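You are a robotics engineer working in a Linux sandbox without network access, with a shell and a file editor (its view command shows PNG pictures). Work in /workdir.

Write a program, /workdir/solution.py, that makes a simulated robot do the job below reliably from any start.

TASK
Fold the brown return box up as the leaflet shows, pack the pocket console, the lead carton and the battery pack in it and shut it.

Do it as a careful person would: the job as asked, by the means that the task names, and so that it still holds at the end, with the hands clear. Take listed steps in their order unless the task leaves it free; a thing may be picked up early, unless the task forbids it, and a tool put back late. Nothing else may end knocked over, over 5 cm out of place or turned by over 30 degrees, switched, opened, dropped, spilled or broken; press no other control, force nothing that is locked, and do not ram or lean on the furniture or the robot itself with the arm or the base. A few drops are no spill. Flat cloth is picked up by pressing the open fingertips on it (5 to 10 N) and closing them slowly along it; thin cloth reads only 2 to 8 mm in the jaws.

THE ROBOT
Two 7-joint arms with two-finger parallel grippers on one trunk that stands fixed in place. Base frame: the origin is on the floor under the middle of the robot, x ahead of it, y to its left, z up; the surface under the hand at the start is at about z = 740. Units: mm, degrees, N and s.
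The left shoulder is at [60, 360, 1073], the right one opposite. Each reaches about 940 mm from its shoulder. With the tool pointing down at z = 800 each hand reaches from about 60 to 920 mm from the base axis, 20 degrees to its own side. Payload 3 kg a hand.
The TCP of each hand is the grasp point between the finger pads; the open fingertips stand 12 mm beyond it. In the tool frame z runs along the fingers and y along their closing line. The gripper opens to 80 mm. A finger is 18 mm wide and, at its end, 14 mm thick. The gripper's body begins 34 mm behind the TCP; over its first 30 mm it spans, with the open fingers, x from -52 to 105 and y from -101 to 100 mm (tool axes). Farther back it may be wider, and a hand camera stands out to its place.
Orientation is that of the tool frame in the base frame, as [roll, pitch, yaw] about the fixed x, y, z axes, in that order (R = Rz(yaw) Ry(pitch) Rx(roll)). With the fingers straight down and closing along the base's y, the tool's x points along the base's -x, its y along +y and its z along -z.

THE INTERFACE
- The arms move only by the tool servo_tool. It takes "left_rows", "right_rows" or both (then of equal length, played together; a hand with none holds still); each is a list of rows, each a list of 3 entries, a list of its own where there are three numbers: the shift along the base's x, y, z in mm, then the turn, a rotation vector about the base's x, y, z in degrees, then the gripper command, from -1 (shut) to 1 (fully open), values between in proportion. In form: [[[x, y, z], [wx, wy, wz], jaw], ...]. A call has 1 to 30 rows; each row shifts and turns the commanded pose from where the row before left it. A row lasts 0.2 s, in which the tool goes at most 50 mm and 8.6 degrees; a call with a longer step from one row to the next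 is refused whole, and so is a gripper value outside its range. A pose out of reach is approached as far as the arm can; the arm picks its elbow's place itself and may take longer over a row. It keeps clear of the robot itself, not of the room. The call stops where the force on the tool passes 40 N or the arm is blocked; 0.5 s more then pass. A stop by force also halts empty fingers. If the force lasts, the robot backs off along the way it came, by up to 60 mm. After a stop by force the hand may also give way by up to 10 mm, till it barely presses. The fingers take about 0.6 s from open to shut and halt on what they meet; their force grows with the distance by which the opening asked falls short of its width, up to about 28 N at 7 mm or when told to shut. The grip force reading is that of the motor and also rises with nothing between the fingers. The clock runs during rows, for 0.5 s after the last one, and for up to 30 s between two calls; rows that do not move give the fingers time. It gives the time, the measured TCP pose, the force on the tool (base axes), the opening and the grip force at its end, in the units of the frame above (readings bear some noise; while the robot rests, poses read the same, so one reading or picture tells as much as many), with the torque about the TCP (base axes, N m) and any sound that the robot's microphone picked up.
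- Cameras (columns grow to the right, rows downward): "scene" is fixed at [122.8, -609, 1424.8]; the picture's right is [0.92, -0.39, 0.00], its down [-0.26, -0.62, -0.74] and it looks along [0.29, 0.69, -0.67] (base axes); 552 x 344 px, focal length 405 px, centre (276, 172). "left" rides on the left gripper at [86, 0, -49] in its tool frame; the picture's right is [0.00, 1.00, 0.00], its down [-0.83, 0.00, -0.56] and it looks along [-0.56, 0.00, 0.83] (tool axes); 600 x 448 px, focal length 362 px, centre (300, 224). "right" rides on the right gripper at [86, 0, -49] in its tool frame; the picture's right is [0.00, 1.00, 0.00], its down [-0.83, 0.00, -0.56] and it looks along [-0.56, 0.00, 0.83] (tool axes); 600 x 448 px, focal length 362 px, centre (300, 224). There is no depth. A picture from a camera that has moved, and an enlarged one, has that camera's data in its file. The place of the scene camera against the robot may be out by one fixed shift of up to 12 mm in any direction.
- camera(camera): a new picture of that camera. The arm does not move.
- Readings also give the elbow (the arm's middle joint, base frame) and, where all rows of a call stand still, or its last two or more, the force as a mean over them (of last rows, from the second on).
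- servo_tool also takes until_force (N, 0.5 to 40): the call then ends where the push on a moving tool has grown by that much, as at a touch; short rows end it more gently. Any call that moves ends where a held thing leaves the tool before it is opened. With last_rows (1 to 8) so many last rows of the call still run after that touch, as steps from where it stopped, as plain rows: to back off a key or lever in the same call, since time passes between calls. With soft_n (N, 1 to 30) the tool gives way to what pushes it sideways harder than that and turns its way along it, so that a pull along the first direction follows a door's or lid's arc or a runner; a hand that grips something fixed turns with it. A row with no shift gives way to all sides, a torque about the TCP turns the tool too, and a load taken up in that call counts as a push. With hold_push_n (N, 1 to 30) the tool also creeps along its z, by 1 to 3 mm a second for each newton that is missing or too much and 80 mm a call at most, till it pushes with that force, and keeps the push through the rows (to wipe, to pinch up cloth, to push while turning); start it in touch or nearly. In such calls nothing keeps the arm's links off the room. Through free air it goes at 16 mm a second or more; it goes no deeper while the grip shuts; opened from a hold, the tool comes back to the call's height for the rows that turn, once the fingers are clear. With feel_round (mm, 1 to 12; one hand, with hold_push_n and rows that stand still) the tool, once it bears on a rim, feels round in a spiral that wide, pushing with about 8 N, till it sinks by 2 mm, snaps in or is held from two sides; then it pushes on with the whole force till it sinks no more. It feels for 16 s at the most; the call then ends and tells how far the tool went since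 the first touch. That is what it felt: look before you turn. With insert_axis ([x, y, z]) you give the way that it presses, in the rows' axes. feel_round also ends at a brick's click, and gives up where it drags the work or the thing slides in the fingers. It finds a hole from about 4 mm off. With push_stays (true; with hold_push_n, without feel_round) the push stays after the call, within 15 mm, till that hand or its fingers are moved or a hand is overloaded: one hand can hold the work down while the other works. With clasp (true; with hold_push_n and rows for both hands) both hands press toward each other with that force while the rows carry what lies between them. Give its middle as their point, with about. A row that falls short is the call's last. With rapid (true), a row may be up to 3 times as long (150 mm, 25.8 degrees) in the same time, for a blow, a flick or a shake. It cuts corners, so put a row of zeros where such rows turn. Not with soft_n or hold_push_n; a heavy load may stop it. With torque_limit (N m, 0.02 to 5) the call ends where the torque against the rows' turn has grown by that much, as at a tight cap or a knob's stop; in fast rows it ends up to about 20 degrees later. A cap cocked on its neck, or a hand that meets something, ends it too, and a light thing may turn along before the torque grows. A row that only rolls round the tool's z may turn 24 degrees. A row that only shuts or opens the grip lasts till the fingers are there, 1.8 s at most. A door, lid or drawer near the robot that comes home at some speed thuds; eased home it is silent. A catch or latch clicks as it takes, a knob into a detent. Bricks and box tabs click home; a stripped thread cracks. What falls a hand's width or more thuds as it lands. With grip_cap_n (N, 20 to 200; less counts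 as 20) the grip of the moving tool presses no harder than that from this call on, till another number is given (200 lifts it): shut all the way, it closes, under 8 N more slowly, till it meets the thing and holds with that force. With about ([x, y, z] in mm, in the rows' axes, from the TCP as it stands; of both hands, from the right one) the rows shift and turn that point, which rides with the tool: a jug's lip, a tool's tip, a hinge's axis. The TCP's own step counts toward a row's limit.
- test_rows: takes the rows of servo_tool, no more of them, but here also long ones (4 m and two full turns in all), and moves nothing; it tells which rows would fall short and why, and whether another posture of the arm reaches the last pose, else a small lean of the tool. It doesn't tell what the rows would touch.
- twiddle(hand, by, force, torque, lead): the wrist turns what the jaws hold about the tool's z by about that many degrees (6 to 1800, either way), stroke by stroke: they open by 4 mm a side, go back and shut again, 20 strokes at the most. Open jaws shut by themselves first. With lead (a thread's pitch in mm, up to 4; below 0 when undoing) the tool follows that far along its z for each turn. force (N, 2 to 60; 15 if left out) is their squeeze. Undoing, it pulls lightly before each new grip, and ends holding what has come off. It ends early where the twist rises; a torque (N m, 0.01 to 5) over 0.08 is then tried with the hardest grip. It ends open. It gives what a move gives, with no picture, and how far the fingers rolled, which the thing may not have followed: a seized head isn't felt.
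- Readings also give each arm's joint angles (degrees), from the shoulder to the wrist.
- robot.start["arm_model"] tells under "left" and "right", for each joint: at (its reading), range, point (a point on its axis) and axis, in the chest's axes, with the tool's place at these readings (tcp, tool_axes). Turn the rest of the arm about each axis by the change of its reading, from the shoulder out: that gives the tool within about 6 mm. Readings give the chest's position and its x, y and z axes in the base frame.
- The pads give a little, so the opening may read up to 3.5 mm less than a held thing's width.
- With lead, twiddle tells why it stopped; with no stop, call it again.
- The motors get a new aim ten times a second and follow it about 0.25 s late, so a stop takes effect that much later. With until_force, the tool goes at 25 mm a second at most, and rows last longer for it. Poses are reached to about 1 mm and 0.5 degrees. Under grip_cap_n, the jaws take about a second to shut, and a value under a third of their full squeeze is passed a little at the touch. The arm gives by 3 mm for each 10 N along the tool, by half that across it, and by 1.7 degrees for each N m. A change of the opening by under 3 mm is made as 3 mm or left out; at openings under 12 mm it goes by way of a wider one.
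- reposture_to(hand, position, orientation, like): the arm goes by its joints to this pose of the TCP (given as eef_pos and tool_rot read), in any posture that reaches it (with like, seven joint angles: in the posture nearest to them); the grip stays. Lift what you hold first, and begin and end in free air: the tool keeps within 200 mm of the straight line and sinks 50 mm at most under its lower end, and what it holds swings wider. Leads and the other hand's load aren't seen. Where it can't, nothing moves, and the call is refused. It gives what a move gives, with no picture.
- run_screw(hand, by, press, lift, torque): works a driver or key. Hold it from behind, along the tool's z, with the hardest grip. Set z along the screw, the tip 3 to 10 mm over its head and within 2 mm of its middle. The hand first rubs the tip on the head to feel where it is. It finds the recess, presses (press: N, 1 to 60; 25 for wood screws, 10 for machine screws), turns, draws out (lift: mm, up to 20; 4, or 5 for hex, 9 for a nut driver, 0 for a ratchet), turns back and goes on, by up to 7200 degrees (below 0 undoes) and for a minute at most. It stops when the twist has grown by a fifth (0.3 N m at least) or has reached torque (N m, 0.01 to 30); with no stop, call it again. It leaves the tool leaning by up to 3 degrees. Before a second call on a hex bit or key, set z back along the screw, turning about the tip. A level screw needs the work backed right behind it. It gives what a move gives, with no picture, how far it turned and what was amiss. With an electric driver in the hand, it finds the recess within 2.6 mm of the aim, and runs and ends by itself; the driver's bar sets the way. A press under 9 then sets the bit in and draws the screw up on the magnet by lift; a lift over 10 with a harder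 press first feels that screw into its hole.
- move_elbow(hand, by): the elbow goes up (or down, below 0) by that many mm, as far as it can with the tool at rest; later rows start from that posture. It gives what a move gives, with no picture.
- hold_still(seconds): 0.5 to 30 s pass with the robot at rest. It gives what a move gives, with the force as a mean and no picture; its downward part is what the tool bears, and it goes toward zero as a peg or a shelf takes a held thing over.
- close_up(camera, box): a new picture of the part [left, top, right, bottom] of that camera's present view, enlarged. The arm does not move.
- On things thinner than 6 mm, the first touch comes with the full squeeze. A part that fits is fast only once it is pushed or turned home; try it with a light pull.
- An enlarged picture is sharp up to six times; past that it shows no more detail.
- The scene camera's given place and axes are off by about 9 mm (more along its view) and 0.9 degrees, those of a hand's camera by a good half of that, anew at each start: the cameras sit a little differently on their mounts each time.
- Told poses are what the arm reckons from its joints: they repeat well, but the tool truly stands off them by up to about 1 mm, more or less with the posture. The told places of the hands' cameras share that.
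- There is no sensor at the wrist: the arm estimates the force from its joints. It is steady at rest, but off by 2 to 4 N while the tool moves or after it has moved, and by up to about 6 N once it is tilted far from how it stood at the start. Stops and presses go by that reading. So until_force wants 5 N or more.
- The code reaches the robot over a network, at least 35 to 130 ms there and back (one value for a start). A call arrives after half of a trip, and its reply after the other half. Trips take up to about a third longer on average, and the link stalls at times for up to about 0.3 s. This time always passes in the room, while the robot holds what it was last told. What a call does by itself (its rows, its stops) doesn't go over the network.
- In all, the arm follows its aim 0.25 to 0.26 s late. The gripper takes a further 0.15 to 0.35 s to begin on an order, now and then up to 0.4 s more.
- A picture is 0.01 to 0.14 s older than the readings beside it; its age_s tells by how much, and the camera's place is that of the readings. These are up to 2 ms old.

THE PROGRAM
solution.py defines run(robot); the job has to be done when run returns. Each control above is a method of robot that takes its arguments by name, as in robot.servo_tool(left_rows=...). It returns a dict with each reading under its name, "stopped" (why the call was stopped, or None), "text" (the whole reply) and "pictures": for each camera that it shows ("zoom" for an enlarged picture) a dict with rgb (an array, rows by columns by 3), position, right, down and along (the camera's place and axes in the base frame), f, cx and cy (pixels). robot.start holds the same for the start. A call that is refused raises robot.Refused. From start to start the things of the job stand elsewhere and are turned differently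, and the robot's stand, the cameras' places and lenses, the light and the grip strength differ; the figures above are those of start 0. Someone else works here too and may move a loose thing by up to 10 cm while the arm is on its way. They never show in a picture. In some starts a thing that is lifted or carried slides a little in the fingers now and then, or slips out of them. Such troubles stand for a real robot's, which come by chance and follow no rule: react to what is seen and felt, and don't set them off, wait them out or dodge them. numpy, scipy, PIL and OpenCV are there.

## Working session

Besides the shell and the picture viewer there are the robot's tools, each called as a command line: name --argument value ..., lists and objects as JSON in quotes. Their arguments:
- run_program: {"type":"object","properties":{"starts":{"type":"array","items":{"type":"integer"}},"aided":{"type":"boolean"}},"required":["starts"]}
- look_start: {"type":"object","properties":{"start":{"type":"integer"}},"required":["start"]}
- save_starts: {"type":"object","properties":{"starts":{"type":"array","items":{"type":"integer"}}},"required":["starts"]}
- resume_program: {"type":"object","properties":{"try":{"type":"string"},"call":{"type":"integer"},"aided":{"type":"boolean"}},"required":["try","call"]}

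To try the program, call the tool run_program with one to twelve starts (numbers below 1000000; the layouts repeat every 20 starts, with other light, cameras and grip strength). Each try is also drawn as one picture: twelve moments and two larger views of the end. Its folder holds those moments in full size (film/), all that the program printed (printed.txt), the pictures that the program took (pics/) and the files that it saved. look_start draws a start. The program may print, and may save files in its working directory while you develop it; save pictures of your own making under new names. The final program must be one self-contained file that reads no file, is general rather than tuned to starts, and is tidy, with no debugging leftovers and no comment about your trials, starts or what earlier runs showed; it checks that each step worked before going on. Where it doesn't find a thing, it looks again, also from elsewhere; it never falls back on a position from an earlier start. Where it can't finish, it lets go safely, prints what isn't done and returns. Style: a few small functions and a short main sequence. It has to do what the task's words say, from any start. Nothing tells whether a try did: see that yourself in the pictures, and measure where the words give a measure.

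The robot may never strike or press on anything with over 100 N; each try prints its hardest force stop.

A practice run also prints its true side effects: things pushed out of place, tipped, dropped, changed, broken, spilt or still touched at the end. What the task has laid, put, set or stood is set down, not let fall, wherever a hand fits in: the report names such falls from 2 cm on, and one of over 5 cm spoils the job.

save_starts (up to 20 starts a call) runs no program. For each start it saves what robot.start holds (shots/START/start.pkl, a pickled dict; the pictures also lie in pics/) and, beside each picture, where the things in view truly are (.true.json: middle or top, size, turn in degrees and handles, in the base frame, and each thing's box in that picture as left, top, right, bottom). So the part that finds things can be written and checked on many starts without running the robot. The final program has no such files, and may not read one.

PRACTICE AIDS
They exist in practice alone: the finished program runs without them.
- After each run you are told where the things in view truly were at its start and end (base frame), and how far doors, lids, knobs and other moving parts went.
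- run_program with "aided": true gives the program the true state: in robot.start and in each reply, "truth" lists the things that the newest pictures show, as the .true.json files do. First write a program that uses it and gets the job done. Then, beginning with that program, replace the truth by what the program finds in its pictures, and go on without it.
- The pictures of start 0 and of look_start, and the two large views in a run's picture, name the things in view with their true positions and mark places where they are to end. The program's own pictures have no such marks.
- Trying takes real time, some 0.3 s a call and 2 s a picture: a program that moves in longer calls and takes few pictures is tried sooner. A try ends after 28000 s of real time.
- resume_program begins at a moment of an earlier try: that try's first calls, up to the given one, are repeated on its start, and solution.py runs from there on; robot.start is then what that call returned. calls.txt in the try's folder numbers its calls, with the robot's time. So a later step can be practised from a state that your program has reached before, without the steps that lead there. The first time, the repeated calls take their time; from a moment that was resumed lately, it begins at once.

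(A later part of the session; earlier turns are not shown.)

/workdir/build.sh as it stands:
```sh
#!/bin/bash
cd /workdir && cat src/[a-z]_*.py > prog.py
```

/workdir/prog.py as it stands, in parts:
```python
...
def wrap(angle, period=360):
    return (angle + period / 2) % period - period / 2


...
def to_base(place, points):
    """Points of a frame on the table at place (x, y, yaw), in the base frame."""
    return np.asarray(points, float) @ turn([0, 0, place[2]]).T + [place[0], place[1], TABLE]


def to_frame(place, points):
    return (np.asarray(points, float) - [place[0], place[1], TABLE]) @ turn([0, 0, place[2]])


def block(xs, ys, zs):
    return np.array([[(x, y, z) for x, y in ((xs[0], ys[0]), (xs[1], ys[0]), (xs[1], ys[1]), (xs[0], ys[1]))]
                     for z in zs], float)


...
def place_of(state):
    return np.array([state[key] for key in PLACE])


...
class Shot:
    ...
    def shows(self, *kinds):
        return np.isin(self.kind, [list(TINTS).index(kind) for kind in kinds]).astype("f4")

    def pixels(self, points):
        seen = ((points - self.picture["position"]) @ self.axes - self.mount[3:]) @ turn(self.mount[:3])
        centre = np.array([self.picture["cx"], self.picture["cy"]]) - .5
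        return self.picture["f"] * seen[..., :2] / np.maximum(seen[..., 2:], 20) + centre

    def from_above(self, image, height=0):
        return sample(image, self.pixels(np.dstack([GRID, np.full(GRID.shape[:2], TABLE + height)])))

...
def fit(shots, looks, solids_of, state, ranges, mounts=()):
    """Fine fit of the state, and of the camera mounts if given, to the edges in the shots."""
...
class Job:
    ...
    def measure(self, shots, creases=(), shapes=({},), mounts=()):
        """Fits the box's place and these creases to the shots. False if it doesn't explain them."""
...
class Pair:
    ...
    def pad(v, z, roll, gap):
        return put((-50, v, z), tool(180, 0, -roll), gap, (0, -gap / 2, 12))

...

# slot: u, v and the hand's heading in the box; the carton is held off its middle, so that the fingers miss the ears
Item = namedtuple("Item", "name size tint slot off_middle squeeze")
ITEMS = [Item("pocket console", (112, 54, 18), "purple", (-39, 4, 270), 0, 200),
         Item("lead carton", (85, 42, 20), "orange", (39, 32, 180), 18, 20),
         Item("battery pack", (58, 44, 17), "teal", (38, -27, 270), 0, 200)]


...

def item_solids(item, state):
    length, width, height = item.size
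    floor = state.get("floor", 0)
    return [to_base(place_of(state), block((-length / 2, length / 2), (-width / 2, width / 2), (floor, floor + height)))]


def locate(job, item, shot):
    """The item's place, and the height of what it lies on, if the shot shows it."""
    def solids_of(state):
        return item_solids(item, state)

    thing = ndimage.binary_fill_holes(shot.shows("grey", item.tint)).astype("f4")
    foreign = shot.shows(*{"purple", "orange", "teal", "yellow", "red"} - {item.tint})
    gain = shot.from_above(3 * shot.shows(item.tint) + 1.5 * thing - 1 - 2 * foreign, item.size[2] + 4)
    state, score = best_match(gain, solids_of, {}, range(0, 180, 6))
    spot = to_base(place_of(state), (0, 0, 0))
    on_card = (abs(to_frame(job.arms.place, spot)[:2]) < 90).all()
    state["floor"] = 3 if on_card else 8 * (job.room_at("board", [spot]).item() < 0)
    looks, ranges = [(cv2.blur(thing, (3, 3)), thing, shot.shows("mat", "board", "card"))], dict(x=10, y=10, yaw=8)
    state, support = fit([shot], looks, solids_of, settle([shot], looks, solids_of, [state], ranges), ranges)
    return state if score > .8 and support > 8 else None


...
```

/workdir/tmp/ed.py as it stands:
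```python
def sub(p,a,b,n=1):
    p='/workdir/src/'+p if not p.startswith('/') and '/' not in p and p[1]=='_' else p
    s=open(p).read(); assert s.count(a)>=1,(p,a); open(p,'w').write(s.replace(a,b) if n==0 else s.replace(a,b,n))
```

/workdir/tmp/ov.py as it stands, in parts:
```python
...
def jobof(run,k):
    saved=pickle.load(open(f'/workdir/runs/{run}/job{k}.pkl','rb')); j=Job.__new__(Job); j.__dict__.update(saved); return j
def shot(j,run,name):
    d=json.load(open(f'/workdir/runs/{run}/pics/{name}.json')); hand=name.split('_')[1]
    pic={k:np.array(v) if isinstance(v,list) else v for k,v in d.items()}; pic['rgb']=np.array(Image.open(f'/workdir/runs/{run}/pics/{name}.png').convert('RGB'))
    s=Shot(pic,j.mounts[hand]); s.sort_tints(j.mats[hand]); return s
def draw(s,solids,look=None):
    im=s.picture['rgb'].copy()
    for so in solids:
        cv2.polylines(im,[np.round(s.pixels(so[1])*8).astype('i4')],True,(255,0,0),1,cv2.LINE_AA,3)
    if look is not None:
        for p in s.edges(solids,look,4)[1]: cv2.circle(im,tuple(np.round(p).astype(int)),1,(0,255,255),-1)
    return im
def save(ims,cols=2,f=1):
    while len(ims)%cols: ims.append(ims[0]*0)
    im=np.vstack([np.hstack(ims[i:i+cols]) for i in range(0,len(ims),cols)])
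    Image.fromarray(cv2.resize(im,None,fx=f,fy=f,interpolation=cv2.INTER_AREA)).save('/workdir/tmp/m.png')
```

```bash
cd /workdir; ls runs/094_start4/pics | tail -12 | tr '\n' ' '; echo; ls runs/094_start8/pics | tail -12| tr '\n' ' '; cat pm; cat tmp/p1.py | head -40
```

```text
665_right.json 665_right.png 669_right.json 669_right.png 673_right.json 673_right.png 676_right.json 676_right.png 679_right.json 679_right.png 681_right.json 681_right.png 
556_right.json 556_right.png 561_right.json 561_right.png 574_left.json 574_left.png 575_right.json 575_right.png 578_right.json 578_right.png 581_right.json 581_right.png #!/bin/bash
# montage of the last N pictures of the newest run
d=$(ls -d /workdir/runs/* | tail -1); python3 /workdir/tmp/mont.py /workdir/tmp/m.png ${2:-2} ${3:-1} $(ls $d/pics/*.png | tail -${1:-4})
import sys; sys.path.insert(0,'/workdir/tmp')
from ov import *
import prog,types
out=[]
_bm,_fit=prog.best_match,prog.fit
def bm(*a):
    r=_bm(*a); out.append(round(float(r[1]),2)); return r
def ft(*a):
    r=_fit(*a); out.append(int(r[1])); out.append(r[0]); return r
prog.best_match,prog.fit=bm,ft
ims=[]
for run,names in (('086_start3','450_left 454_right 461_right 587_left'),('086_start2','476_left 539_left'),('086_start1','415_right 417_right 502_left'),('086_start0','589_left 491_right 494_right')):
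    j=jobof(run,9)
    for n in names.split():
        s=shot(j,run,n)
        j.arms=types.SimpleNamespace(place=place_of(j.box))
        if 'left' in n:
            prog.fit=_fit; j.measure([s]); prog.fit=ft; j.arms.place=place_of(j.box)
        txt=[]; solids=[]
        for it in ITEMS:
            out.clear(); st=prog.locate(j,it,s); raw=out[2]
            txt.append(f"{out[:2]}"+(f"{to_frame(j.arms.place,to_base(place_of(raw),(0,0,0)))[:2]}{wrap(raw['yaw']-j.arms.place[2],180):.0f}" if st else ''))
            if st: solids+=item_solids(it,raw)
        print(run[-1],n,*txt); ims.append(draw(s,solids))
save(ims,4,.62)
```

```bash
cd /workdir; cat tmp/ov.py; ls runs/094_start4/pics | grep left.png | tail -3; cat > tmp/p2.py <<'E'
import sys; sys.path.insert(0,'/workdir/tmp')
from ov import *
import prog,types,glob,os
out=[]
_bm,_fit=prog.best_match,prog.fit
def bm(*a):
    r=_bm(*a); out.append(round(float(r[1]),2)); return r
def ft(*a):
    r=_fit(*a); out.append(int(r[1])); out.append(r[0]); return r
prog.best_match,prog.fit=bm,ft
ims=[]
for run in sys.argv[1:]:
    j=jobof(run,9)
    names=[os.path.basename(p)[:-4] for p in sorted(glob.glob(f'/workdir/runs/{run}/pics/*left.png'))]
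    for n in names[-2:]:
        s=shot(j,run,n)
        j.arms=types.SimpleNamespace(place=place_of(j.box))
        prog.fit=_fit; j.measure([s]); prog.fit=ft; j.arms.place=place_of(j.box)
        txt=[]; solids=[]
        for it in ITEMS:
            out.clear(); st=prog.locate(j,it,s); raw=out[2]
            txt.append(f"{out[:2]}"+(f"{to_frame(j.arms.place,to_base(place_of(raw),(0,0,0)))[:2]}{wrap(raw['yaw']-j.arms.place[2],180):.0f}" if st else ''))
            if st: solids+=item_solids(it,raw)
        print(run[-1],n,*txt); ims.append(draw(s,solids))
save(ims,2,1)
E
python3 tmp/p2.py 094_start4 094_start8
```

```text
"""ov.py run job_k pics... : loads saved pictures as shots"""
import sys,pickle,json; sys.path.insert(0,'/workdir')
from prog import *
from PIL import Image
np.set_printoptions(precision=1,suppress=True,linewidth=200)
def jobof(run,k):
    saved=pickle.load(open(f'/workdir/runs/{run}/job{k}.pkl','rb')); j=Job.__new__(Job); j.__dict__.update(saved); return j
def shot(j,run,name):
    d=json.load(open(f'/workdir/runs/{run}/pics/{name}.json')); hand=name.split('_')[1]
    pic={k:np.array(v) if isinstance(v,list) else v for k,v in d.items()}; pic['rgb']=np.array(Image.open(f'/workdir/runs/{run}/pics/{name}.png').convert('RGB'))
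    s=Shot(pic,j.mounts[hand]); s.sort_tints(j.mats[hand]); return s
def draw(s,solids,look=None):
    im=s.picture['rgb'].copy()
    for so in solids:
        cv2.polylines(im,[np.round(s.pixels(so[1])*8).astype('i4')],True,(255,0,0),1,cv2.LINE_AA,3)
    if look is not None:
        for p in s.edges(solids,look,4)[1]: cv2.circle(im,tuple(np.round(p).astype(int)),1,(0,255,255),-1)
    return im
def save(ims,cols=2,f=1):
    while len(ims)%cols: ims.append(ims[0]*0)
    im=np.vstack([np.hstack(ims[i:i+cols]) for i in range(0,len(ims),cols)])
    Image.fromarray(cv2.resize(im,None,fx=f,fy=f,interpolation=cv2.INTER_AREA)).save('/workdir/tmp/m.png')
612_left.png
636_left.png
662_left.png
4 636_left [1.88, 54][-38.6   2.2]90 [1.0, 46][38.9 33.1]0 [1.6, 20][ 41.6 -34.4]-90
4 662_left [1.86, 53][-39.    2.2]90 [1.02, 45][39.1 33.3]1 [1.61, 20][ 41.  -40.1]89
8 551_left [1.91, 64][-40.5   3. ]-90 [0.99, 45][37.3 33.4]-0 [1.63, 17][ 37.8 -34.5]-85
8 574_left [1.91, 68][-40.    2.9]90 [1.02, 46][37.4 33.3]-0 [1.49, 14][  87.4 -209. ]9
```

View /workdir/tmp/m.png

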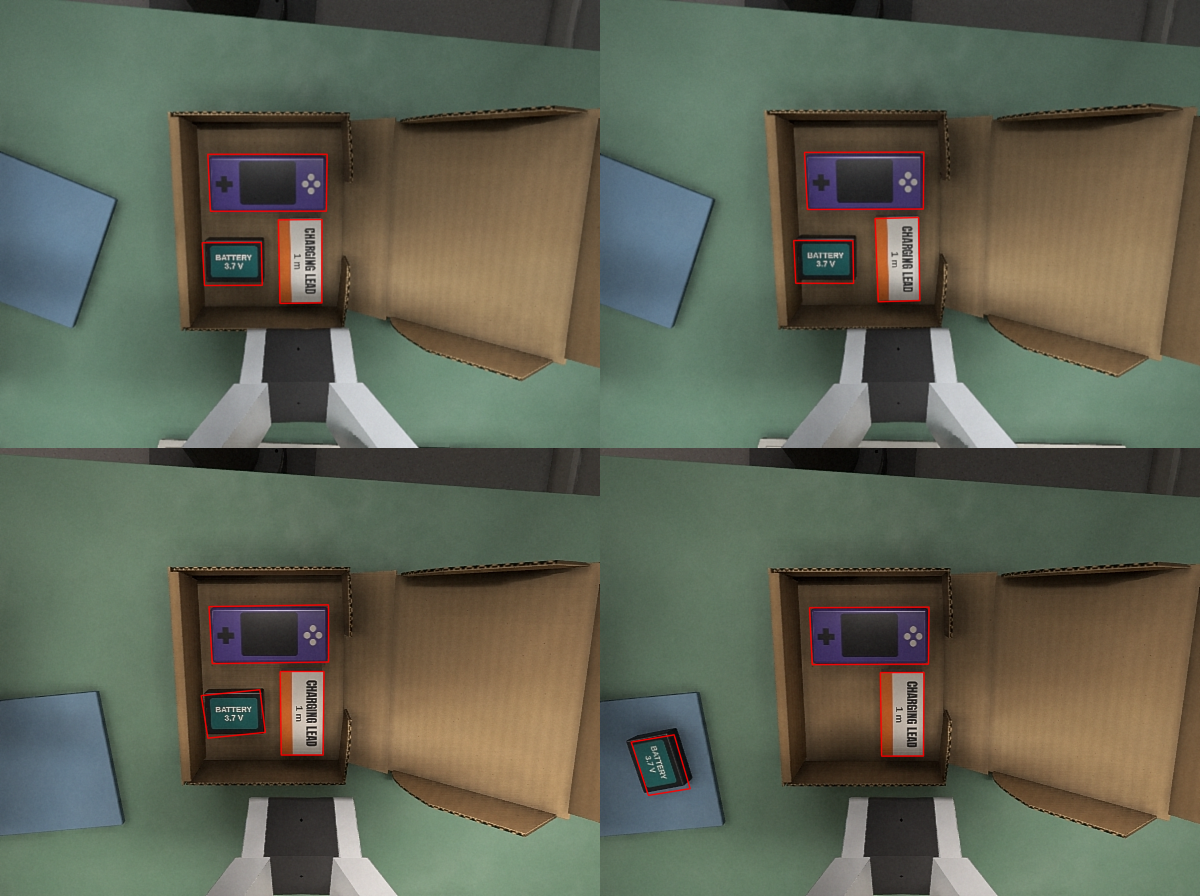

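```bash
cd /workdir; cat > tmp/p3.py <<'E'
import sys; sys.path.insert(0,'/workdir/tmp')
from ov import *
import prog,types,glob,os
COL=np.array([(0,120,0),(160,160,160),(150,100,40),(80,120,255),(160,0,255),(255,128,0),(0,255,220),(255,255,0),(255,0,0),(0,0,0)],'u1')
ims=[]
for run,n in (('094_start8','578_right'),('094_start8','581_right'),('094_start4','662_left'),('094_start4','669_right')):
    j=jobof(run,9); s=shot(j,run,n)
    t=ndimage.binary_opening(s.shows('teal')>0,iterations=2); y,x=np.argwhere(t).mean(0).astype(int)
    r=110 if 'right' in n and t.sum()>3000 else 55
    for im in (s.picture['rgb'],COL[s.kind]):
        im=np.pad(im,((200,200),(200,200),(0,0)))[y+200-r:y+200+r,x+200-r:x+200+r]; ims.append(cv2.resize(im,(280,280),interpolation=cv2.INTER_NEAREST))
save(ims,4,1)
E
python3 tmp/p3.py
```

```text
(no output)
```

View /workdir/tmp/m.png

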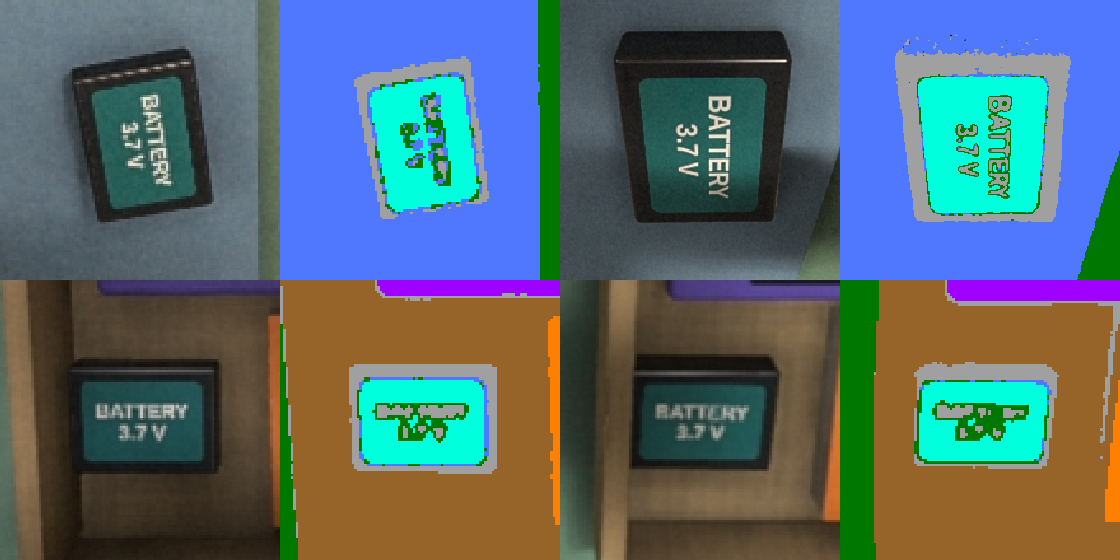

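```bash
cd /workdir; cat > tmp/e2.py <<'E'
import sys; sys.path.insert(0,'/workdir/tmp')
from ed import sub
sub('src/f_packing.py','''# slot: u, v and the hand's heading in the box; the carton is held off its middle, so that the fingers miss the ears
Item = namedtuple("Item", "name size tint slot off_middle squeeze")
ITEMS = [Item("pocket console", (112, 54, 18), "purple", (-39, 4, 270), 0, 200),
         Item("lead carton", (85, 42, 20), "orange", (39, 32, 180), 18, 20),
         Item("battery pack", (58, 44, 17), "teal", (38, -27, 270), 0, 200)]
''','''# A thing is known by its tints, the glossy battery by its label alone. A slot is u, v and the hand's heading
# in the box. The carton is held lightly and off its middle, so that the fingers miss the ears.
Item = namedtuple("Item", "name size tints label slot off_middle squeeze")
ITEMS = [Item("pocket console", (112, 54, 18), ("purple", "grey"), None, (-39, 4, 270), 0, 200),
         Item("lead carton", (85, 42, 20), ("orange", "grey"), None, (39, 32, 180), 18, 20),
         Item("battery pack", (58, 44, 17), ("teal",), (48, 35, .2), (38, -27, 270), 0, 200)]
''')
sub('src/f_packing.py','''def item_solids(item, state):
    length, width, height = item.size
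    floor = state.get("floor", 0)
    return [to_base(place_of(state), block((-length / 2, length / 2), (-width / 2, width / 2), (floor, floor + height)))]
''','''def item_solids(item, state, part=None):
    """The item, or a part of it that lies in the middle of its top."""
    length, width, height = part or item.size
    top = state.get("floor", 0) + item.size[2]
    return [to_base(place_of(state), block((-length / 2, length / 2), (-width / 2, width / 2), (top - height, top)))]
''')
sub('src/f_packing.py','''        return item_solids(item, state)

    thing = ndimage.binary_fill_holes(shot.shows("grey", item.tint)).astype("f4")
    foreign = shot.shows(*{"purple", "orange", "teal", "yellow", "red"} - {item.tint})
    gain = shot.from_above(3 * shot.shows(item.tint) + 1.5 * thing - 1 - 2 * foreign, item.size[2] + 4)
''','''        return item_solids(item, state, item.label)

    thing = ndimage.binary_fill_holes(shot.shows(*item.tints)).astype("f4")
    around = shot.shows("mat", "board", "card", "grey") * (1 - thing)
    foreign = shot.shows(*{"purple", "orange", "teal", "yellow", "red"} - {*item.tints})
    gain = shot.from_above(3 * shot.shows(item.tints[0]) + 1.5 * thing - 1 - 2 * foreign, item.size[2] + 4)
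''')
sub('src/f_packing.py','''[(cv2.blur(thing, (3, 3)), thing, shot.shows("mat", "board", "card"))]''','''[(cv2.blur(thing, (3, 3)), thing, around)]''')
E
python3 tmp/e2.py; ./build.sh; ls runs/094_start5 | tr '\n' ' '; ls runs/094_start5/pics | tail -4; cat > tmp/p4.py <<'E'
import sys; sys.path.insert(0,'/workdir/tmp')
from ov import *
import prog,types,glob,os
out=[]
_bm,_fit=prog.best_match,prog.fit
def bm(*a):
    r=_bm(*a); out.append(round(float(r[1]),2)); return r
def ft(*a):
    r=_fit(*a); out.append(int(r[1])); out.append(r[0]); return r
prog.best_match,prog.fit=bm,ft
ims=[]
for run,k0 in (('094_start8',-22),('094_start5',-14),('094_start6',-14)):
    j=jobof(run,9)
    names=[os.path.basename(p)[:-4] for p in sorted(glob.glob(f'/workdir/runs/{run}/pics/*.png'))]
    for n in names[k0:]:
        s=shot(j,run,n)
        j.arms=types.SimpleNamespace(place=place_of(j.box))
        it=ITEMS[2]; out.clear(); st=prog.locate(j,it,s); raw=out[2]
        if st:
            print(run[-1],n,out[:2],np.array([st['x'],st['y'],wrap(st['yaw'],180)]),st['floor'],round(s.picture['position'][2]))
            c=s.pixels(item_solids(it,st)[0]).reshape(-1,2); x,y=c.mean(0).astype(int); r=int(np.ptp(c,axis=0).max()*.7)
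            im=np.pad(draw(s,item_solids(it,st,it.label)+item_solids(it,st)),((300,300),(300,300),(0,0)))[y+300-r:y+300+r,x+300-r:x+300+r]; ims.append(cv2.resize(im,(150,150)))
        else: print(run[-1],n,out[:2],'none')
save(ims,9,1)
E
python3 tmp/p4.py
```

```text
calls.txt film film.png job0.pkl job1.pkl job10.pkl job11.pkl job2.pkl job3.pkl job4.pkl job5.pkl job6.pkl job7.pkl job8.pkl job9.pkl joints.txt log.txt pics printed.txt solution.py 501_left.json
501_left.png
502_right.json
502_right.png
8 474_right [1.96, 26] [476.4 153.5 -87.8] 3 873
8 476_right [1.78, 30] [479.9 155.  -84.7] 3 874
8 489_left [2.29, 22] [542.6 -24.7  15.6] 8 1105
8 490_right [2.45, 36] [541.6 -22.5  14.8] 8 1002
8 493_right [2.33, 28] [542.8 -24.1  15.4] 8 1087
8 496_right [2.49, 38] [543.9 -24.6  15. ] 8 875
8 510_left [2.17, 27] [480.2 151.1 -82.7] 3 1106
8 511_right [0.21, 6] none
8 515_right [1.27, 14] [481.  150.5 -83.9] 3 1088
8 518_right [1.9, 18] [477.3 151.6 -83.7] 3 872
8 532_left [2.32, 22] [539.9 -25.   15.2] 8 1105
8 533_right [2.4, 35] [538.7 -23.   14.7] 8 1001
8 536_right [2.36, 31] [540.1 -24.2  16.1] 8 1088
8 539_right [2.47, 39] [540.1 -22.2  15. ] 8 873
8 551_left [2.14, 30] [479.4 151.4 -84.1] 3 1105
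8 552_right [0.29, 2] none
8 556_right [1.29, 15] [478.7 151.1 -85. ] 3 1088
8 561_right [1.81, 24] [480.1 150.8 -85.6] 3 873
8 574_left [2.3, 25] [541.2 -25.7  18.1] 8 1105
8 575_right [2.48, 35] [540.1 -24.1  14.9] 8 1002
8 578_right [2.42, 30] [541.3 -25.3  17.5] 8 1088
8 581_right [2.47, 39] [541.4 -23.7  15. ] 8 874
5 422_left [0.0, 0] none
5 423_right [0.0, 0] none
5 426_right [0.0, 0] none
5 428_right [2.59, 43] [ 600.3 -220.3  -68.5] 8 874
5 432_right [1.07, 25] [ 600.5 -220.6  -68.4] 8 874
5 445_left [0.0, 0] none
5 446_right [0.0, 0] none
5 449_right [0.0, 0] none
5 452_right [2.3, 26] [ 600.9 -223.4  -67.7] 8 1088
5 456_right [2.59, 46] [ 597.9 -221.7  -68.2] 8 874
5 469_left [2.15, 29] [506.4  42.6 -85.1] 3 1104
5 470_right [0.41, 4] none
5 501_left [0.0, 0] none
5 502_right [0.0, 0] none
6 429_left [0.0, 0] none
6 430_right [0.0, 0] none
6 432_right [2.41, 31] [ 400.9 -245.5   18.4] 8 1087
6 434_right [2.48, 49] [ 400.9 -245.9   17.3] 8 873
6 445_left [0.0, 0] none
6 446_right [0.0, 0] none
6 449_right [2.46, 30] [ 401.1 -245.5   18.9] 8 1088
6 451_right [2.51, 23] [ 402.3 -303.8   17.7] 8 874
6 453_right [2.45, 27] [ 403.1 -330.7   17.6] 8 874
6 455_right [2.44, 19] [ 403.4 -333.6   16.8] 8 873
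6 468_left [2.18, 30] [553.7  40.9 -84.5] 3 1105
6 469_right [0.8, 13] [559.5  50.    9.5] 3 1002
6 499_left [0.0, 0] none
6 500_right [0.0, 0] none
```

View /workdir/tmp/m.png

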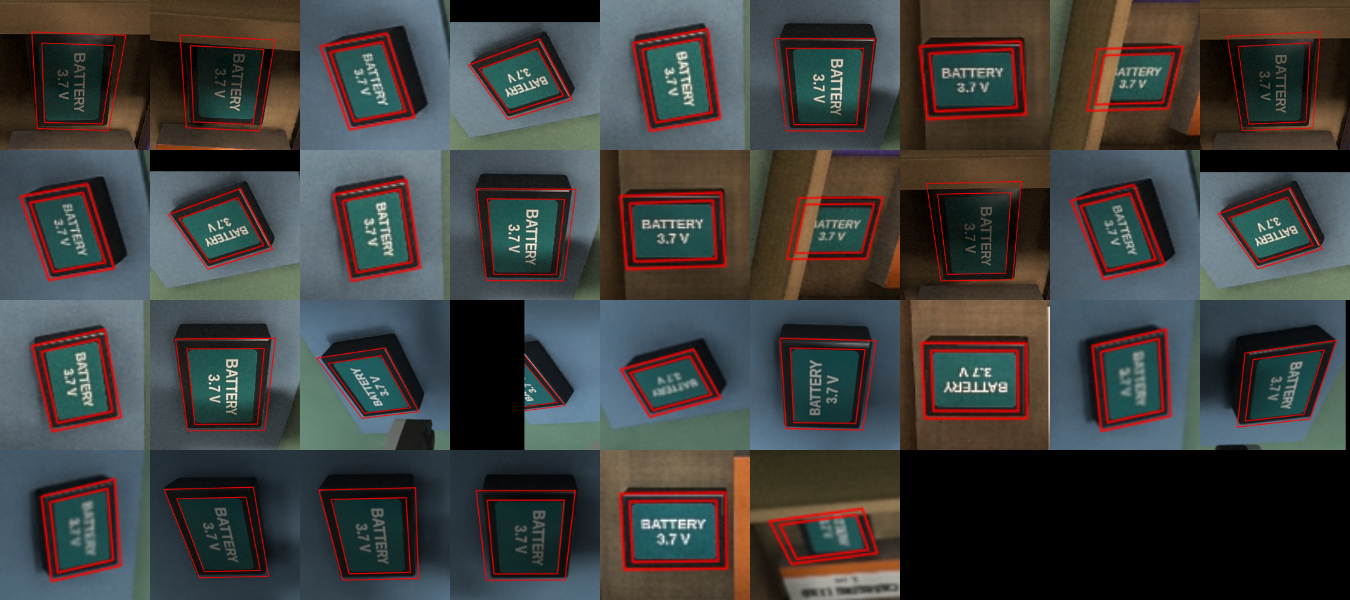

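```bash
cd /workdir; cat > tmp/p5.py <<'E'
import sys; sys.path.insert(0,'/workdir/tmp')
from ov import *
import prog,types
for run,n in (('094_start8','581_right'),('094_start8','539_right'),('094_start5','456_right'),('094_start6','434_right'),('094_start6','468_left'),('094_start8','551_left')):
    j=jobof(run,9); s=shot(j,run,n); j.arms=types.SimpleNamespace(place=place_of(j.box))
    it=ITEMS[2]; st=locate(j,it,s)
    thing=ndimage.binary_fill_holes(s.shows('teal')).astype('f4'); looks=[(cv2.blur(thing,(3,3)),thing,1-thing)]
    r,sup=fit([s],looks,lambda q:item_solids(it,q,(q['L'],q['W'],.2)),dict(st,L=47,W=34),dict(x=10,y=10,yaw=8,L=10,W=10))
    print(n,sup,np.array([r[k] for k in ('x','y','yaw','L','W')]))
E
python3 tmp/p5.py
```

```text
581_right 73 [541.2 -25.2  14.9  46.6  32.3]
539_right 73 [539.8 -23.7  14.7  46.5  32.2]
456_right 65 [ 599.  -221.4  111.6   47.8   32.7]
434_right 67 [ 400.5 -244.9   17.4   47.7   32.7]
468_left 30 [553.7  40.9  95.   48.5  34.1]
551_left 30 [479.4 151.4  94.6  47.9  33.7]
```

```bash
cd /workdir; sed -i 's/(48, 35, .2)/(47, 33, .2)/' src/f_packing.py; ./build.sh
```

```text
(no output)
```

run_program --starts '[9,10,11,12]' --aided true

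```text
start 9: the program ran to its end; ended at 916 s after 441 calls; force stops 0; side effects: none; picture: runs/095_start9/film.png
truly, at the start (base frame, mm): brown return box middle [436.0, 158.0, 741.0], turned 14.0 degrees; pocket console middle [562.0, -94.0, 757.0], turned 165.0 degrees; brown return box inside top [435.0, 160.0, 743.0], turned 14.0 degrees; lead carton middle [534.0, -179.0, 758.0], turned 158.0 degrees; battery pack middle [507.0, -260.0, 756.0], turned 168.0 degrees; yellow cloth middle [799.0, -264.0, 766.0], its own corners [[800.0, -282.0, 741.0], [791.0, -158.0, 741.0], [777.0, -343.0, 755.0], [820.0, -377.0, 741.0]], 20% lying open; order board middle [537.0, -170.0, 744.0], turned 162.0 degrees; red power lead middle [626.0, -474.0, 743.0]; red power plug middle [740.0, -450.0, 746.0], turned -90.0 degrees; brown return box right side middle [554.0, 188.0, 741.0], turned to -0.0 degrees (shut 90.0, open 0.0); red power plug middle [740.0, -498.0, 746.0], turned -90.0 degrees; brown return box right back ear middle [529.0, 287.0, 741.0], turned to 0.0 degrees (shut 90.0, open 0.0); brown return box back wall middle [411.0, 257.0, 741.0], turned to -0.0 degrees (shut 90.0, open 0.0); brown return box right front ear middle [579.0, 89.0, 741.0], turned to -0.0 degrees (shut 90.0, open 0.0); brown return box front wall middle [461.0, 59.0, 741.0], turned to -0.0 degrees (shut 90.0, open 0.0); brown return box wall top middle [468.0, 31.0, 741.0], turned to -0.0 degrees (shut 90.0, open 0.0)
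truly, at the end (base frame, mm): brown return box middle [489.0, 145.0, 741.0], turned 6.0 degrees; brown return box wall top middle [497.0, 71.0, 793.0], turned to 89.3 degrees (shut 90.0, open 0.0); brown return box lid middle [489.0, 152.0, 792.0], turned to 93.0 degrees (shut 90.0, open 0.0); brown return box front wall middle [497.0, 68.0, 767.0], turned to 89.4 degrees (shut 90.0, open 0.0); brown return box inner wall middle [496.0, 75.0, 768.0], turned to 89.9 degrees (shut 90.0, open 0.0); brown return box lid flap middle [496.0, 80.0, 770.0], turned to 86.7 degrees (shut 90.0, open 0.0); order board middle [537.0, -170.0, 744.0], turned 162.0 degrees; brown return box back wall middle [482.0, 222.0, 767.0], turned to 87.6 degrees (shut 90.0, open 0.0); brown return box left lid wing middle [398.0, 140.0, 772.0], turned to 91.1 degrees (shut 90.0, open 0.0); brown return box right lid wing middle [581.0, 158.0, 772.0], turned to 89.6 degrees (shut 90.0, open 0.0); brown return box left side middle [393.0, 135.0, 767.0], turned to 89.3 degrees (shut 90.0, open 0.0); brown return box right side middle [586.0, 154.0, 767.0], turned to 89.3 degrees (shut 90.0, open 0.0); yellow cloth middle [799.0, -264.0, 766.0], its own corners [[800.0, -282.0, 741.0], [791.0, -158.0, 741.0], [777.0, -343.0, 755.0], [820.0, -377.0, 741.0]], 20% lying open; box leaflet middle [866.0, 178.0, 873.0], turned -86.0 degrees
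truly, parts that move: brown return box right side turns from 90 (shut) to 0 (open) degrees: -0 at the start, -0 to 154.1 on the way, 89.3 at the end; brown return box right back ear turns from 90 (shut) to 0 (open) degrees: 0 at the start, -55 to 145.1 on the way, 89.5 at the end; brown return box back wall turns from 90 (shut) to 0 (open) degrees: -0 at the start, -1.4 to 90.5 on the way, 87.6 at the end; brown return box right front ear turns from 90 (shut) to 0 (open) degrees: -0 at the start, -56.7 to 144.8 on the way, 89.6 at the end; brown return box front wall turns from 90 (shut) to 0 (open) degrees: -0 at the start, -0.2 to 90.5 on the way, 89.4 at the end; brown return box wall top turns from 90 (shut) to 0 (open) degrees: -0 at the start, -0.2 to 91.8 on the way, 89.3 at the end; brown return box lid turns from 90 (shut) to 0 (open) degrees: -0 at the start, -0.2 to 93 on the way, 93 at the end; brown return box left side turns from 90 (shut) to 0 (open) degrees: -0 at the start, -0 to 146.9 on the way, 89.3 at the end

start 10: the program ran to its end; ended at 935 s after 464 calls; force stops 0; side effects: none; picture: runs/095_start10/film.png
truly, at the start (base frame, mm): brown return box middle [516.0, 75.0, 741.0], turned -23.0 degrees; pocket console middle [592.0, -257.0, 757.0], turned 128.0 degrees; brown return box inside top [517.0, 76.0, 743.0], turned -23.0 degrees; lead carton middle [518.0, -309.0, 758.0], turned 121.0 degrees; battery pack middle [448.0, -357.0, 756.0], turned 131.0 degrees; order board middle [526.0, -303.0, 744.0], turned 125.0 degrees; brown return box left front ear middle [364.0, 28.0, 741.0], turned to -0.0 degrees (shut 90.0, open 0.0); brown return box left side middle [404.0, 122.0, 741.0], turned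 to 0.0 degrees (shut 90.0, open 0.0); brown return box front wall middle [476.0, -19.0, 741.0], turned to -0.0 degrees (shut 90.0, open 0.0); brown return box wall top middle [465.0, -46.0, 741.0], turned to -0.0 degrees (shut 90.0, open 0.0); brown return box inner wall middle [454.0, -72.0, 741.0], turned to -0.0 degrees (shut 90.0, open 0.0); brown return box left back ear middle [444.0, 216.0, 741.0], turned to 0.0 degrees (shut 90.0, open 0.0); red power lead middle [626.0, -624.0, 743.0]; brown return box back wall middle [556.0, 169.0, 741.0], turned to -0.0 degrees (shut 90.0, open 0.0); brown return box right front ear middle [589.0, -67.0, 741.0], turned to -0.0 degrees (shut 90.0, open 0.0); brown return box right side middle [629.0, 27.0, 741.0], turned to 0.0 degrees (shut 90.0, open 0.0)
truly, at the end (base frame, mm): brown return box wall top middle [539.0, 12.0, 793.0], turned to 80.9 degrees (shut 90.0, open 0.0); brown return box lid middle [532.0, 93.0, 791.0], turned to 93.4 degrees (shut 90.0, open 0.0); brown return box front wall middle [540.0, 9.0, 767.0], turned to 89.5 degrees (shut 90.0, open 0.0); brown return box inner wall middle [539.0, 16.0, 768.0], turned to 98.2 degrees (shut 90.0, open 0.0); brown return box lid flap middle [539.0, 21.0, 769.0], turned to 86.4 degrees (shut 90.0, open 0.0); brown return box back wall middle [526.0, 163.0, 767.0], turned to 87.6 degrees (shut 90.0, open 0.0); brown return box left lid wing middle [441.0, 82.0, 772.0], turned to 89.7 degrees (shut 90.0, open 0.0); brown return box right lid wing middle [624.0, 98.0, 772.0], turned to 89.9 degrees (shut 90.0, open 0.0); brown return box left side middle [436.0, 77.0, 767.0], turned to 89.4 degrees (shut 90.0, open 0.0); brown return box right side middle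 [629.0, 94.0, 767.0], turned to 89.4 degrees (shut 90.0, open 0.0); order board middle [526.0, -303.0, 744.0], turned 125.0 degrees; box leaflet middle [887.0, 42.0, 873.0], turned -91.0 degrees
truly, parts that move: brown return box left front ear turns from 90 (shut) to 0 (open) degrees: -0 at the start, -27.8 to 145.2 on the way, 89.6 at the end; brown return box left side turns from 90 (shut) to 0 (open) degrees: 0 at the start, 0 to 148.1 on the way, 89.4 at the end; brown return box front wall turns from 90 (shut) to 0 (open) degrees: -0 at the start, -0.7 to 90.5 on the way, 89.5 at the end; brown return box wall top turns from 90 (shut) to 0 (open) degrees: -0 at the start, -0.1 to 83 on the way, 80.9 at the end; brown return box inner wall turns from 90 (shut) to 0 (open) degrees: -0 at the start, -0 to 115.7 on the way, 98.2 at the end; brown return box left back ear turns from 90 (shut) to 0 (open) degrees: 0 at the start, -27.8 to 145.3 on the way, 89.6 at the end; brown return box back wall turns from 90 (shut) to 0 (open) degrees: -0 at the start, -0.6 to 90.5 on the way, 87.6 at the end; brown return box right front ear turns from 90 (shut) to 0 (open) degrees: -0 at the start, -57.2 to 145.3 on the way, 89.6 at the end

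start 11: the program ran to its end; ended at 920 s after 454 calls; force stops 0; side effects: none; picture: runs/095_start11/film.png
truly, at the start (base frame, mm): brown return box middle [543.0, 212.0, 741.0], turned 24.0 degrees; pocket console middle [570.0, -139.0, 757.0], turned -114.0 degrees; brown return box inside top [542.0, 213.0, 743.0], turned 24.0 degrees; lead carton middle [650.0, -180.0, 758.0], turned -121.0 degrees; battery pack middle [726.0, -218.0, 756.0], turned -111.0 degrees; order board middle [641.0, -175.0, 744.0], turned -117.0 degrees; brown return box back wall middle [502.0, 305.0, 741.0], turned to -0.0 degrees (shut 90.0, open 0.0); brown return box right back ear middle [614.0, 354.0, 741.0], turned to 0.0 degrees (shut 90.0, open 0.0); brown return box right side middle [655.0, 261.0, 741.0], turned to -0.0 degrees (shut 90.0, open 0.0); brown return box lid middle [463.0, 394.0, 741.0], turned to -0.0 degrees (shut 90.0, open 0.0); brown return box right lid wing middle [564.0, 442.0, 741.0], turned to 0.0 degrees (shut 90.0, open 0.0); brown return box left back ear middle [390.0, 256.0, 741.0], turned to 0.0 degrees (shut 90.0, open 0.0); brown return box left side middle [431.0, 163.0, 741.0], turned to 0.0 degrees (shut 90.0, open 0.0); brown return box front wall middle [584.0, 118.0, 741.0], turned to -0.0 degrees (shut 90.0, open 0.0); brown return box right front ear middle [696.0, 167.0, 741.0], turned to -0.0 degrees (shut 90.0, open 0.0); brown return box left lid wing middle [360.0, 352.0, 741.0], turned to 0.0 degrees (shut 90.0, open 0.0)
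truly, at the end (base frame, mm): brown return box middle [530.0, 110.0, 741.0], turned 5.0 degrees; brown return box wall top middle [536.0, 36.0, 793.0], turned to 76.3 degrees (shut 90.0, open 0.0); brown return box lid middle [529.0, 117.0, 792.0], turned to 93.1 degrees (shut 90.0, open 0.0); brown return box front wall middle [536.0, 33.0, 767.0], turned to 89.6 degrees (shut 90.0, open 0.0); brown return box inner wall middle [536.0, 40.0, 769.0], turned to 102.6 degrees (shut 90.0, open 0.0); brown return box lid flap middle [535.0, 45.0, 770.0], turned to 86.7 degrees (shut 90.0, open 0.0); order board middle [641.0, -175.0, 744.0], turned -117.0 degrees; brown return box back wall middle [523.0, 187.0, 767.0], turned to 87.6 degrees (shut 90.0, open 0.0); brown return box left lid wing middle [438.0, 106.0, 772.0], turned to 90.8 degrees (shut 90.0, open 0.0); brown return box right lid wing middle [621.0, 121.0, 772.0], turned to 89.9 degrees (shut 90.0, open 0.0); brown return box left side middle [433.0, 102.0, 767.0], turned to 89.3 degrees (shut 90.0, open 0.0); brown return box right side middle [626.0, 118.0, 767.0], turned to 89.3 degrees (shut 90.0, open 0.0)
truly, parts that move: brown return box back wall turns from 90 (shut) to 0 (open) degrees: -0 at the start, -2 to 90.5 on the way, 87.6 at the end; brown return box right back ear turns from 90 (shut) to 0 (open) degrees: 0 at the start, -55.4 to 144.8 on the way, 89.8 at the end; brown return box right side turns from 90 (shut) to 0 (open) degrees: -0 at the start, -0 to 154 on the way, 89.3 at the end; brown return box lid turns from 90 (shut) to 0 (open) degrees: -0 at the start, -0.1 to 93.1 on the way, 93.1 at the end; brown return box right lid wing turns from 90 (shut) to 0 (open) degrees: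 0 at the start, 0 to 157.9 on the way, 89.9 at the end; brown return box left back ear turns from 90 (shut) to 0 (open) degrees: 0 at the start, -22 to 144.7 on the way, 89.8 at the end; brown return box left side turns from 90 (shut) to 0 (open) degrees: 0 at the start, 0 to 145.7 on the way, 89.3 at the end; brown return box front wall turns from 90 (shut) to 0 (open) degrees: -0 at the start, -0.3 to 90.5 on the way, 89.6 at the end

start 12: the program ran to its end; ended at 1212 s after 588 calls; force stops 11, the hardest at 47 N; side effects: none; picture: runs/095_start12/film.png
truly, at the start (base frame, mm): brown return box middle [489.0, 133.0, 741.0], turned 21.0 degrees; pocket console middle [513.0, -263.0, 757.0], turned 64.0 degrees; brown return box inside top [489.0, 135.0, 743.0], turned 21.0 degrees; lead carton middle [435.0, -219.0, 758.0], turned 57.0 degrees; battery pack middle [361.0, -177.0, 756.0], turned 67.0 degrees; red power lead middle [577.0, -524.0, 743.0]; yellow cloth middle [749.0, -313.0, 766.0], its own corners [[750.0, -331.0, 741.0], [741.0, -208.0, 741.0], [727.0, -393.0, 755.0], [770.0, -427.0, 741.0]], 20% lying open; red power plug middle [690.0, -500.0, 746.0], turned -90.0 degrees; brown return box right side middle [603.0, 177.0, 741.0], turned to 0.0 degrees (shut 90.0, open 0.0); brown return box right front ear middle [640.0, 81.0, 741.0], turned to -0.0 degrees (shut 90.0, open 0.0); box leaflet middle [798.0, 67.0, 873.0], turned -110.0 degrees; brown return box front wall middle [526.0, 38.0, 741.0], turned to -0.0 degrees (shut 90.0, open 0.0); red power plug middle [690.0, -548.0, 746.0], turned -90.0 degrees; brown return box wall top middle [536.0, 11.0, 741.0], turned to -0.0 degrees (shut 90.0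, open 0.0); brown return box right back ear middle [567.0, 272.0, 741.0], turned to 0.0 degrees (shut 90.0, open 0.0); order board middle [444.0, -224.0, 744.0], turned 61.0 degrees
truly, at the end (base frame, mm): brown return box middle [474.0, 30.0, 741.0], turned 9.0 degrees; pocket console middle [441.0, 36.0, 752.0], turned 102.0 degrees; brown return box inside top [474.0, 31.0, 743.0], turned 9.0 degrees; lead carton middle [507.0, 82.0, 753.0], turned 8.0 degrees; battery pack middle [515.0, 32.0, 751.0], turned 99.0 degrees; brown return box lid flap middle [463.0, 100.0, 941.0], turned to -0.3 degrees (shut 90.0, open 0.0); brown return box lid middle [460.0, 121.0, 851.0], turned to 51.8 degrees (shut 90.0, open 0.0); brown return box left lid wing middle [372.0, 87.0, 850.0], turned to 89.4 degrees (shut 90.0, open 0.0); brown return box right lid wing middle [554.0, 115.0, 850.0], turned to 89.3 degrees (shut 90.0, open 0.0); order board middle [444.0, -224.0, 744.0], turned 61.0 degrees; brown return box wall top middle [485.0, -43.0, 792.0], turned to 93.5 degrees (shut 90.0, open 0.0); brown return box front wall middle [486.0, -46.0, 767.0], turned to 89.5 degrees (shut 90.0, open 0.0); brown return box inner wall middle [485.0, -39.0, 767.0], turned to 85.7 degrees (shut 90.0, open 0.0); brown return box left back ear middle [396.0, 93.0, 766.0], turned to 88.2 degrees (shut 90.0, open 0.0); brown return box left side middle [379.0, 15.0, 767.0], turned to 91.1 degrees (shut 90.0, open 0.0); brown return box right back ear middle [529.0, 113.0, 766.0], turned to 88.1 degrees (shut 90.0, open 0.0)
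truly, parts that move: brown return box right side turns from 90 (shut) to 0 (open) degrees: 0 at the start, 0 to 154 on the way, 91.1 at the end; brown return box right front ear turns from 90 (shut) to 0 (open) degrees: -0 at the start, -56.3 to 144.8 on the way, 89.6 at the end; brown return box front wall turns from 90 (shut) to 0 (open) degrees: -0 at the start, -0.6 to 90.5 on the way, 89.5 at the end; brown return box wall top turns from 90 (shut) to 0 (open) degrees: -0 at the start, -0.1 to 94.9 on the way, 93.5 at the end; brown return box right back ear turns from 90 (shut) to 0 (open) degrees: 0 at the start, -54.7 to 145.2 on the way, 88.1 at the end; brown return box back wall turns from 90 (shut) to 0 (open) degrees: -0 at the start, -1.8 to 90.5 on the way, 51.5 at the end; brown return box left back ear turns from 90 (shut) to 0 (open) degrees: 0 at the start, -21 to 144.5 on the way, 88.2 at the end; brown return box lid turns from 90 (shut) to 0 (open) degrees: 0 at the start, -0.3 to 87.8 on the way, 51.8 at the end
```

```bash
cd /workdir; ./ll 4
```

```text
#### 095_start10
|=0 @0|#21 (515,75,-23) 
=1 @21|#29 (515,77,-10) 
=2 @29|#52 F36 ns=30|#75 ns=19 fs=33|#94 fs=91|#113 ns=87
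=3 @113|#132 |#152 
=4 @152|#172 ns=85(88) top=31(20) inner=3(13)|#208 ns=89 fs=89 front=90 top=82(88) inner=97(92)
=5 @208|#220 (525,88,3) 
=6 @220|#250 flap=55
=7 @250|#271 nw=30|#297 fw=34|#318 fw=93|#335 nw=90 fw=90
=8 @335|#357 back=38 flap=39
=9 @357|#361 | #370 r:left-tool <pack:1060/<genexpr>:1060/set_down:1030>|PRINT Looking again: a move was stopped: stopped in row 4 (right hand): the held thing left the |#378 | #385 MOVED  console (2,1,0)|#396 |#416 |#434 
=10 @434| #455 MOVED  console (0,-2,0)| #455 MOVED d carton (0,-2,0)| #455 MOVED ery pack (0,-2,0)|#464 back=88 lid=93(89) flap=86
=11 @464|
#### 095_start11
|=0 @0|#22 (544,210,24) 
=1 @22|#30 (551,210,3) |#39 |#47 
=2 @47|#69 ns=31|#91 ns=22 fs=34|#110 fs=91|#127 ns=86
=3 @127|#147 |#165 
=4 @165|#183 ns=84 top=30(16)|#219 ns=89 fs=89(92) front=90 top=78(88) inner=102(92)
=5 @219|#229 (522,116,3) 
=6 @229|#258 flap=56
=7 @258|#279 |#305 fw=32|#326 fw=93|#345 nw=92 fw=90
=8 @345|#367 back=37 flap=40
=9 @367|#371 |#390 |#409 | #417 MOVED ery pack (-2,0,1)|#426 
=10 @426| #440 MOVED  console (0,-2,0)| #440 MOVED d carton (0,-2,0)| #440 MOVED ery pack (0,-2,0)| #442 MOVED d carton (1,-2,0)| #442 MOVED ery pack (0,-2,0)| #445 MOVED ery pack (0,-2,0)|#454 back=88 lid=93(109) flap=87
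=11 @454|
#### 095_start12
 #0 MOVED wer plug (0,-48,0)
=0 @0| #1 MOVED wer plug (0,48,0)| #1 MOVED wer plug (0,-48,0)|#21 (491,132,21) 
=1 @21|#29 (513,238,2) |#37 (501,247,-4) |#45 
=2 @45|#67 ns=32|#91 ns=21 fs=34|#109 fs=91|#127 ns=86
=3 @127|#148 |#167 
=4 @167|#184 top=30(18) inner=3(13)| #200 r:left-tool <>|#232 F32 ns=89 front=89 top=90 inner=89
=5 @232|#242 (453,170,3) 
=6 @242|#275 err[ 3.2 -0.6  0.8] flap=56
=7 @275| #293 l:the arm was blocked (arm near the other arm) <look:502>|PRINT Looking again: a move was stopped: stopped in row 3 (left hand): the arm was blocked (arm |#305 nw=32|#330 fw=34|#353 fw=93|#370 nw=90 fw=90
=8 @370|#393 back=37 flap=39
=9 @393|#399 | #408 MOVED  console (2,-1,0)|#418 |#436 |#453 
=10 @453| #467 MOVED  console (-1,-3,0)| #467 MOVED d carton (-1,-3,0)| #467 MOVED ery pack (-1,-3,0)| #468 MOVED d carton (0,2,0)| #469 MOVED  console (0,2,0)| #469 MOVED ery pack (0,2,0)| #472 MOVED ery pack (0,-2,0)|#481 back=51(55) lid=50(45) flap=29(60)| #496 MOVED  console (0,-4,0)| #496 MOVED d carton (0,-4,0)| #496 MOVED ery pack (-1,-4,-1)| #497 MOVED  console (0,4,0)| #497 MOVED d carton (0,4,0)| #497 MOVED ery pack (1,4,0)|#510 ns=92(86) top=95(88) inner=84(92) flap=29(60)| #524 MOVED  console (6,-29,0)| #524 MOVED d carton (6,-31,0)| #524 MOVED ery pack (6,-30,0)| #524 l:JOLT40 <shut:1138/swing_lid_over:1101>| #525 MOVED  console (9,-28,0)| #525 MOVED d carton (3,-12,0)| #525 MOVED ery pack (3,-10,0)| #525 l:JOLT46 <shut:1138/swing_lid_over:1101>| #526 MOVED  console (1,-4,0)| #526 MOVED d carton (2,-4,0)| #526 MOVED ery pack (2,-5,0)| #527 MOVED  console (0,-4,0)| #527 MOVED d carton (1,-5,0)| #527 MOVED ery pack (0,-5,0)| #530 MOVED  console (0,-6,0)| #530 MOVED d carton (0,-6,0)| #530 MOVED ery pack (0,-6,0)| #530 l:JOLT42 <shut:1139/tuck_flap:1110>|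 #534 MOVED  console (0,-5,0)| #534 MOVED d carton (-1,-4,0)| #534 MOVED ery pack (-1,-4,0)| #534 l:JOLT44 <shut:1142/press_lid:1115>| #535 MOVED  console (-1,-4,0)| #535 MOVED d carton (-1,-5,0)| #535 MOVED ery pack (-1,-4,0)| #535 l:JOLT43 <shut:1142/press_lid:1115>| #536 MOVED  console (-1,-5,0)| #536 MOVED d carton (-1,-4,0)| #536 MOVED ery pack (0,-4,0)| #536 l:JOLT44 <shut:1142/press_lid:1115>|PRINT Looking again: a move was stopped: stopped in row 14 (left hand): the force on the tool pa|#551 (473,80,7) F38 flap=39(55)| #564 MOVED  console (2,-18,0)| #564 MOVED d carton (2,-19,0)| #564 MOVED ery pack (2,-19,0)| #564 l:JOLT47 <shut:1138/swing_lid_over:1101>| #565 MOVED  console (2,-12,0)| #565 MOVED d carton (1,-12,0)| #565 MOVED ery pack (2,-11,0)| #565 l:JOLT41 <shut:1138/swing_lid_over:1101>| #566 MOVED  console (3,-14,0)| #566 MOVED d carton (5,-18,0)| #566 MOVED ery pack (4,-14,0)| #570 MOVED  console (0,-6,0)| #570 MOVED d carton (-1,-6,0)| #570 MOVED ery pack (-1,-4,0)| #570 l:JOLT45 <shut:1139/tuck_flap:1110>| #572 MOVED  console (-1,-3,0)| #572 MOVED d carton (-1,-2,0)| #572 MOVED ery pack (0,-3,0)| #572 l:JOLT43 <shut:1139/tuck_flap:1110>| #575 MOVED  console (-1,-3,0)| #575 MOVED d carton (-1,-4,0)| #575 MOVED ery pack (-1,-3,0)| #575 l:JOLT43 <shut:1142/press_lid:1115>| #576 MOVED  console (-1,5,8)| #576 MOVED d carton (-1,5,4)| #576 MOVED ery pack (-1,4,10)| #577 MOVED  console (-3,7,-8)| #577 MOVED d carton (-4,7,-4)| #577 MOVED ery pack (-4,7,-10)|#588 (475,62,9) err[ 0.6 31.8 -0.4] F38 flap=-0(60)|FAILED the lid does not stay shut|
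#### 095_start9
 #0 MOVED wer plug (0,-48,0)
=0 @0| #1 MOVED wer plug (0,48,0)| #1 MOVED wer plug (0,-48,0)|#20 (436,158,14) 
=1 @20|#29 (489,191,-1) |#38 
=2 @38|#58 ns=32|#80 ns=21 fs=33|#97 fs=91|#114 ns=87
=3 @114|#134 |#156 
=4 @156|#174 top=31(19) inner=4(15)| #191 r:left-tool <>|#210 F32 ns=90 front=89 top=90 inner=89
=5 @210|#220 (481,146,4) 
=6 @220|#250 flap=56
=7 @250|#270 |#293 fw=32(28)|#312 fw=92|#329 nw=92 fw=90
=8 @329|#350 fs=89(93) back=38 flap=40
=9 @350|#354 | #363 MOVED  console (0,2,0)|#373 |#392 |#412 
=10 @412| #432 MOVED  console (0,-2,0)| #432 MOVED d carton (0,-2,0)| #432 MOVED ery pack (0,-2,0)|#441 back=88 lid=93(111) flap=87
=11 @441|
```

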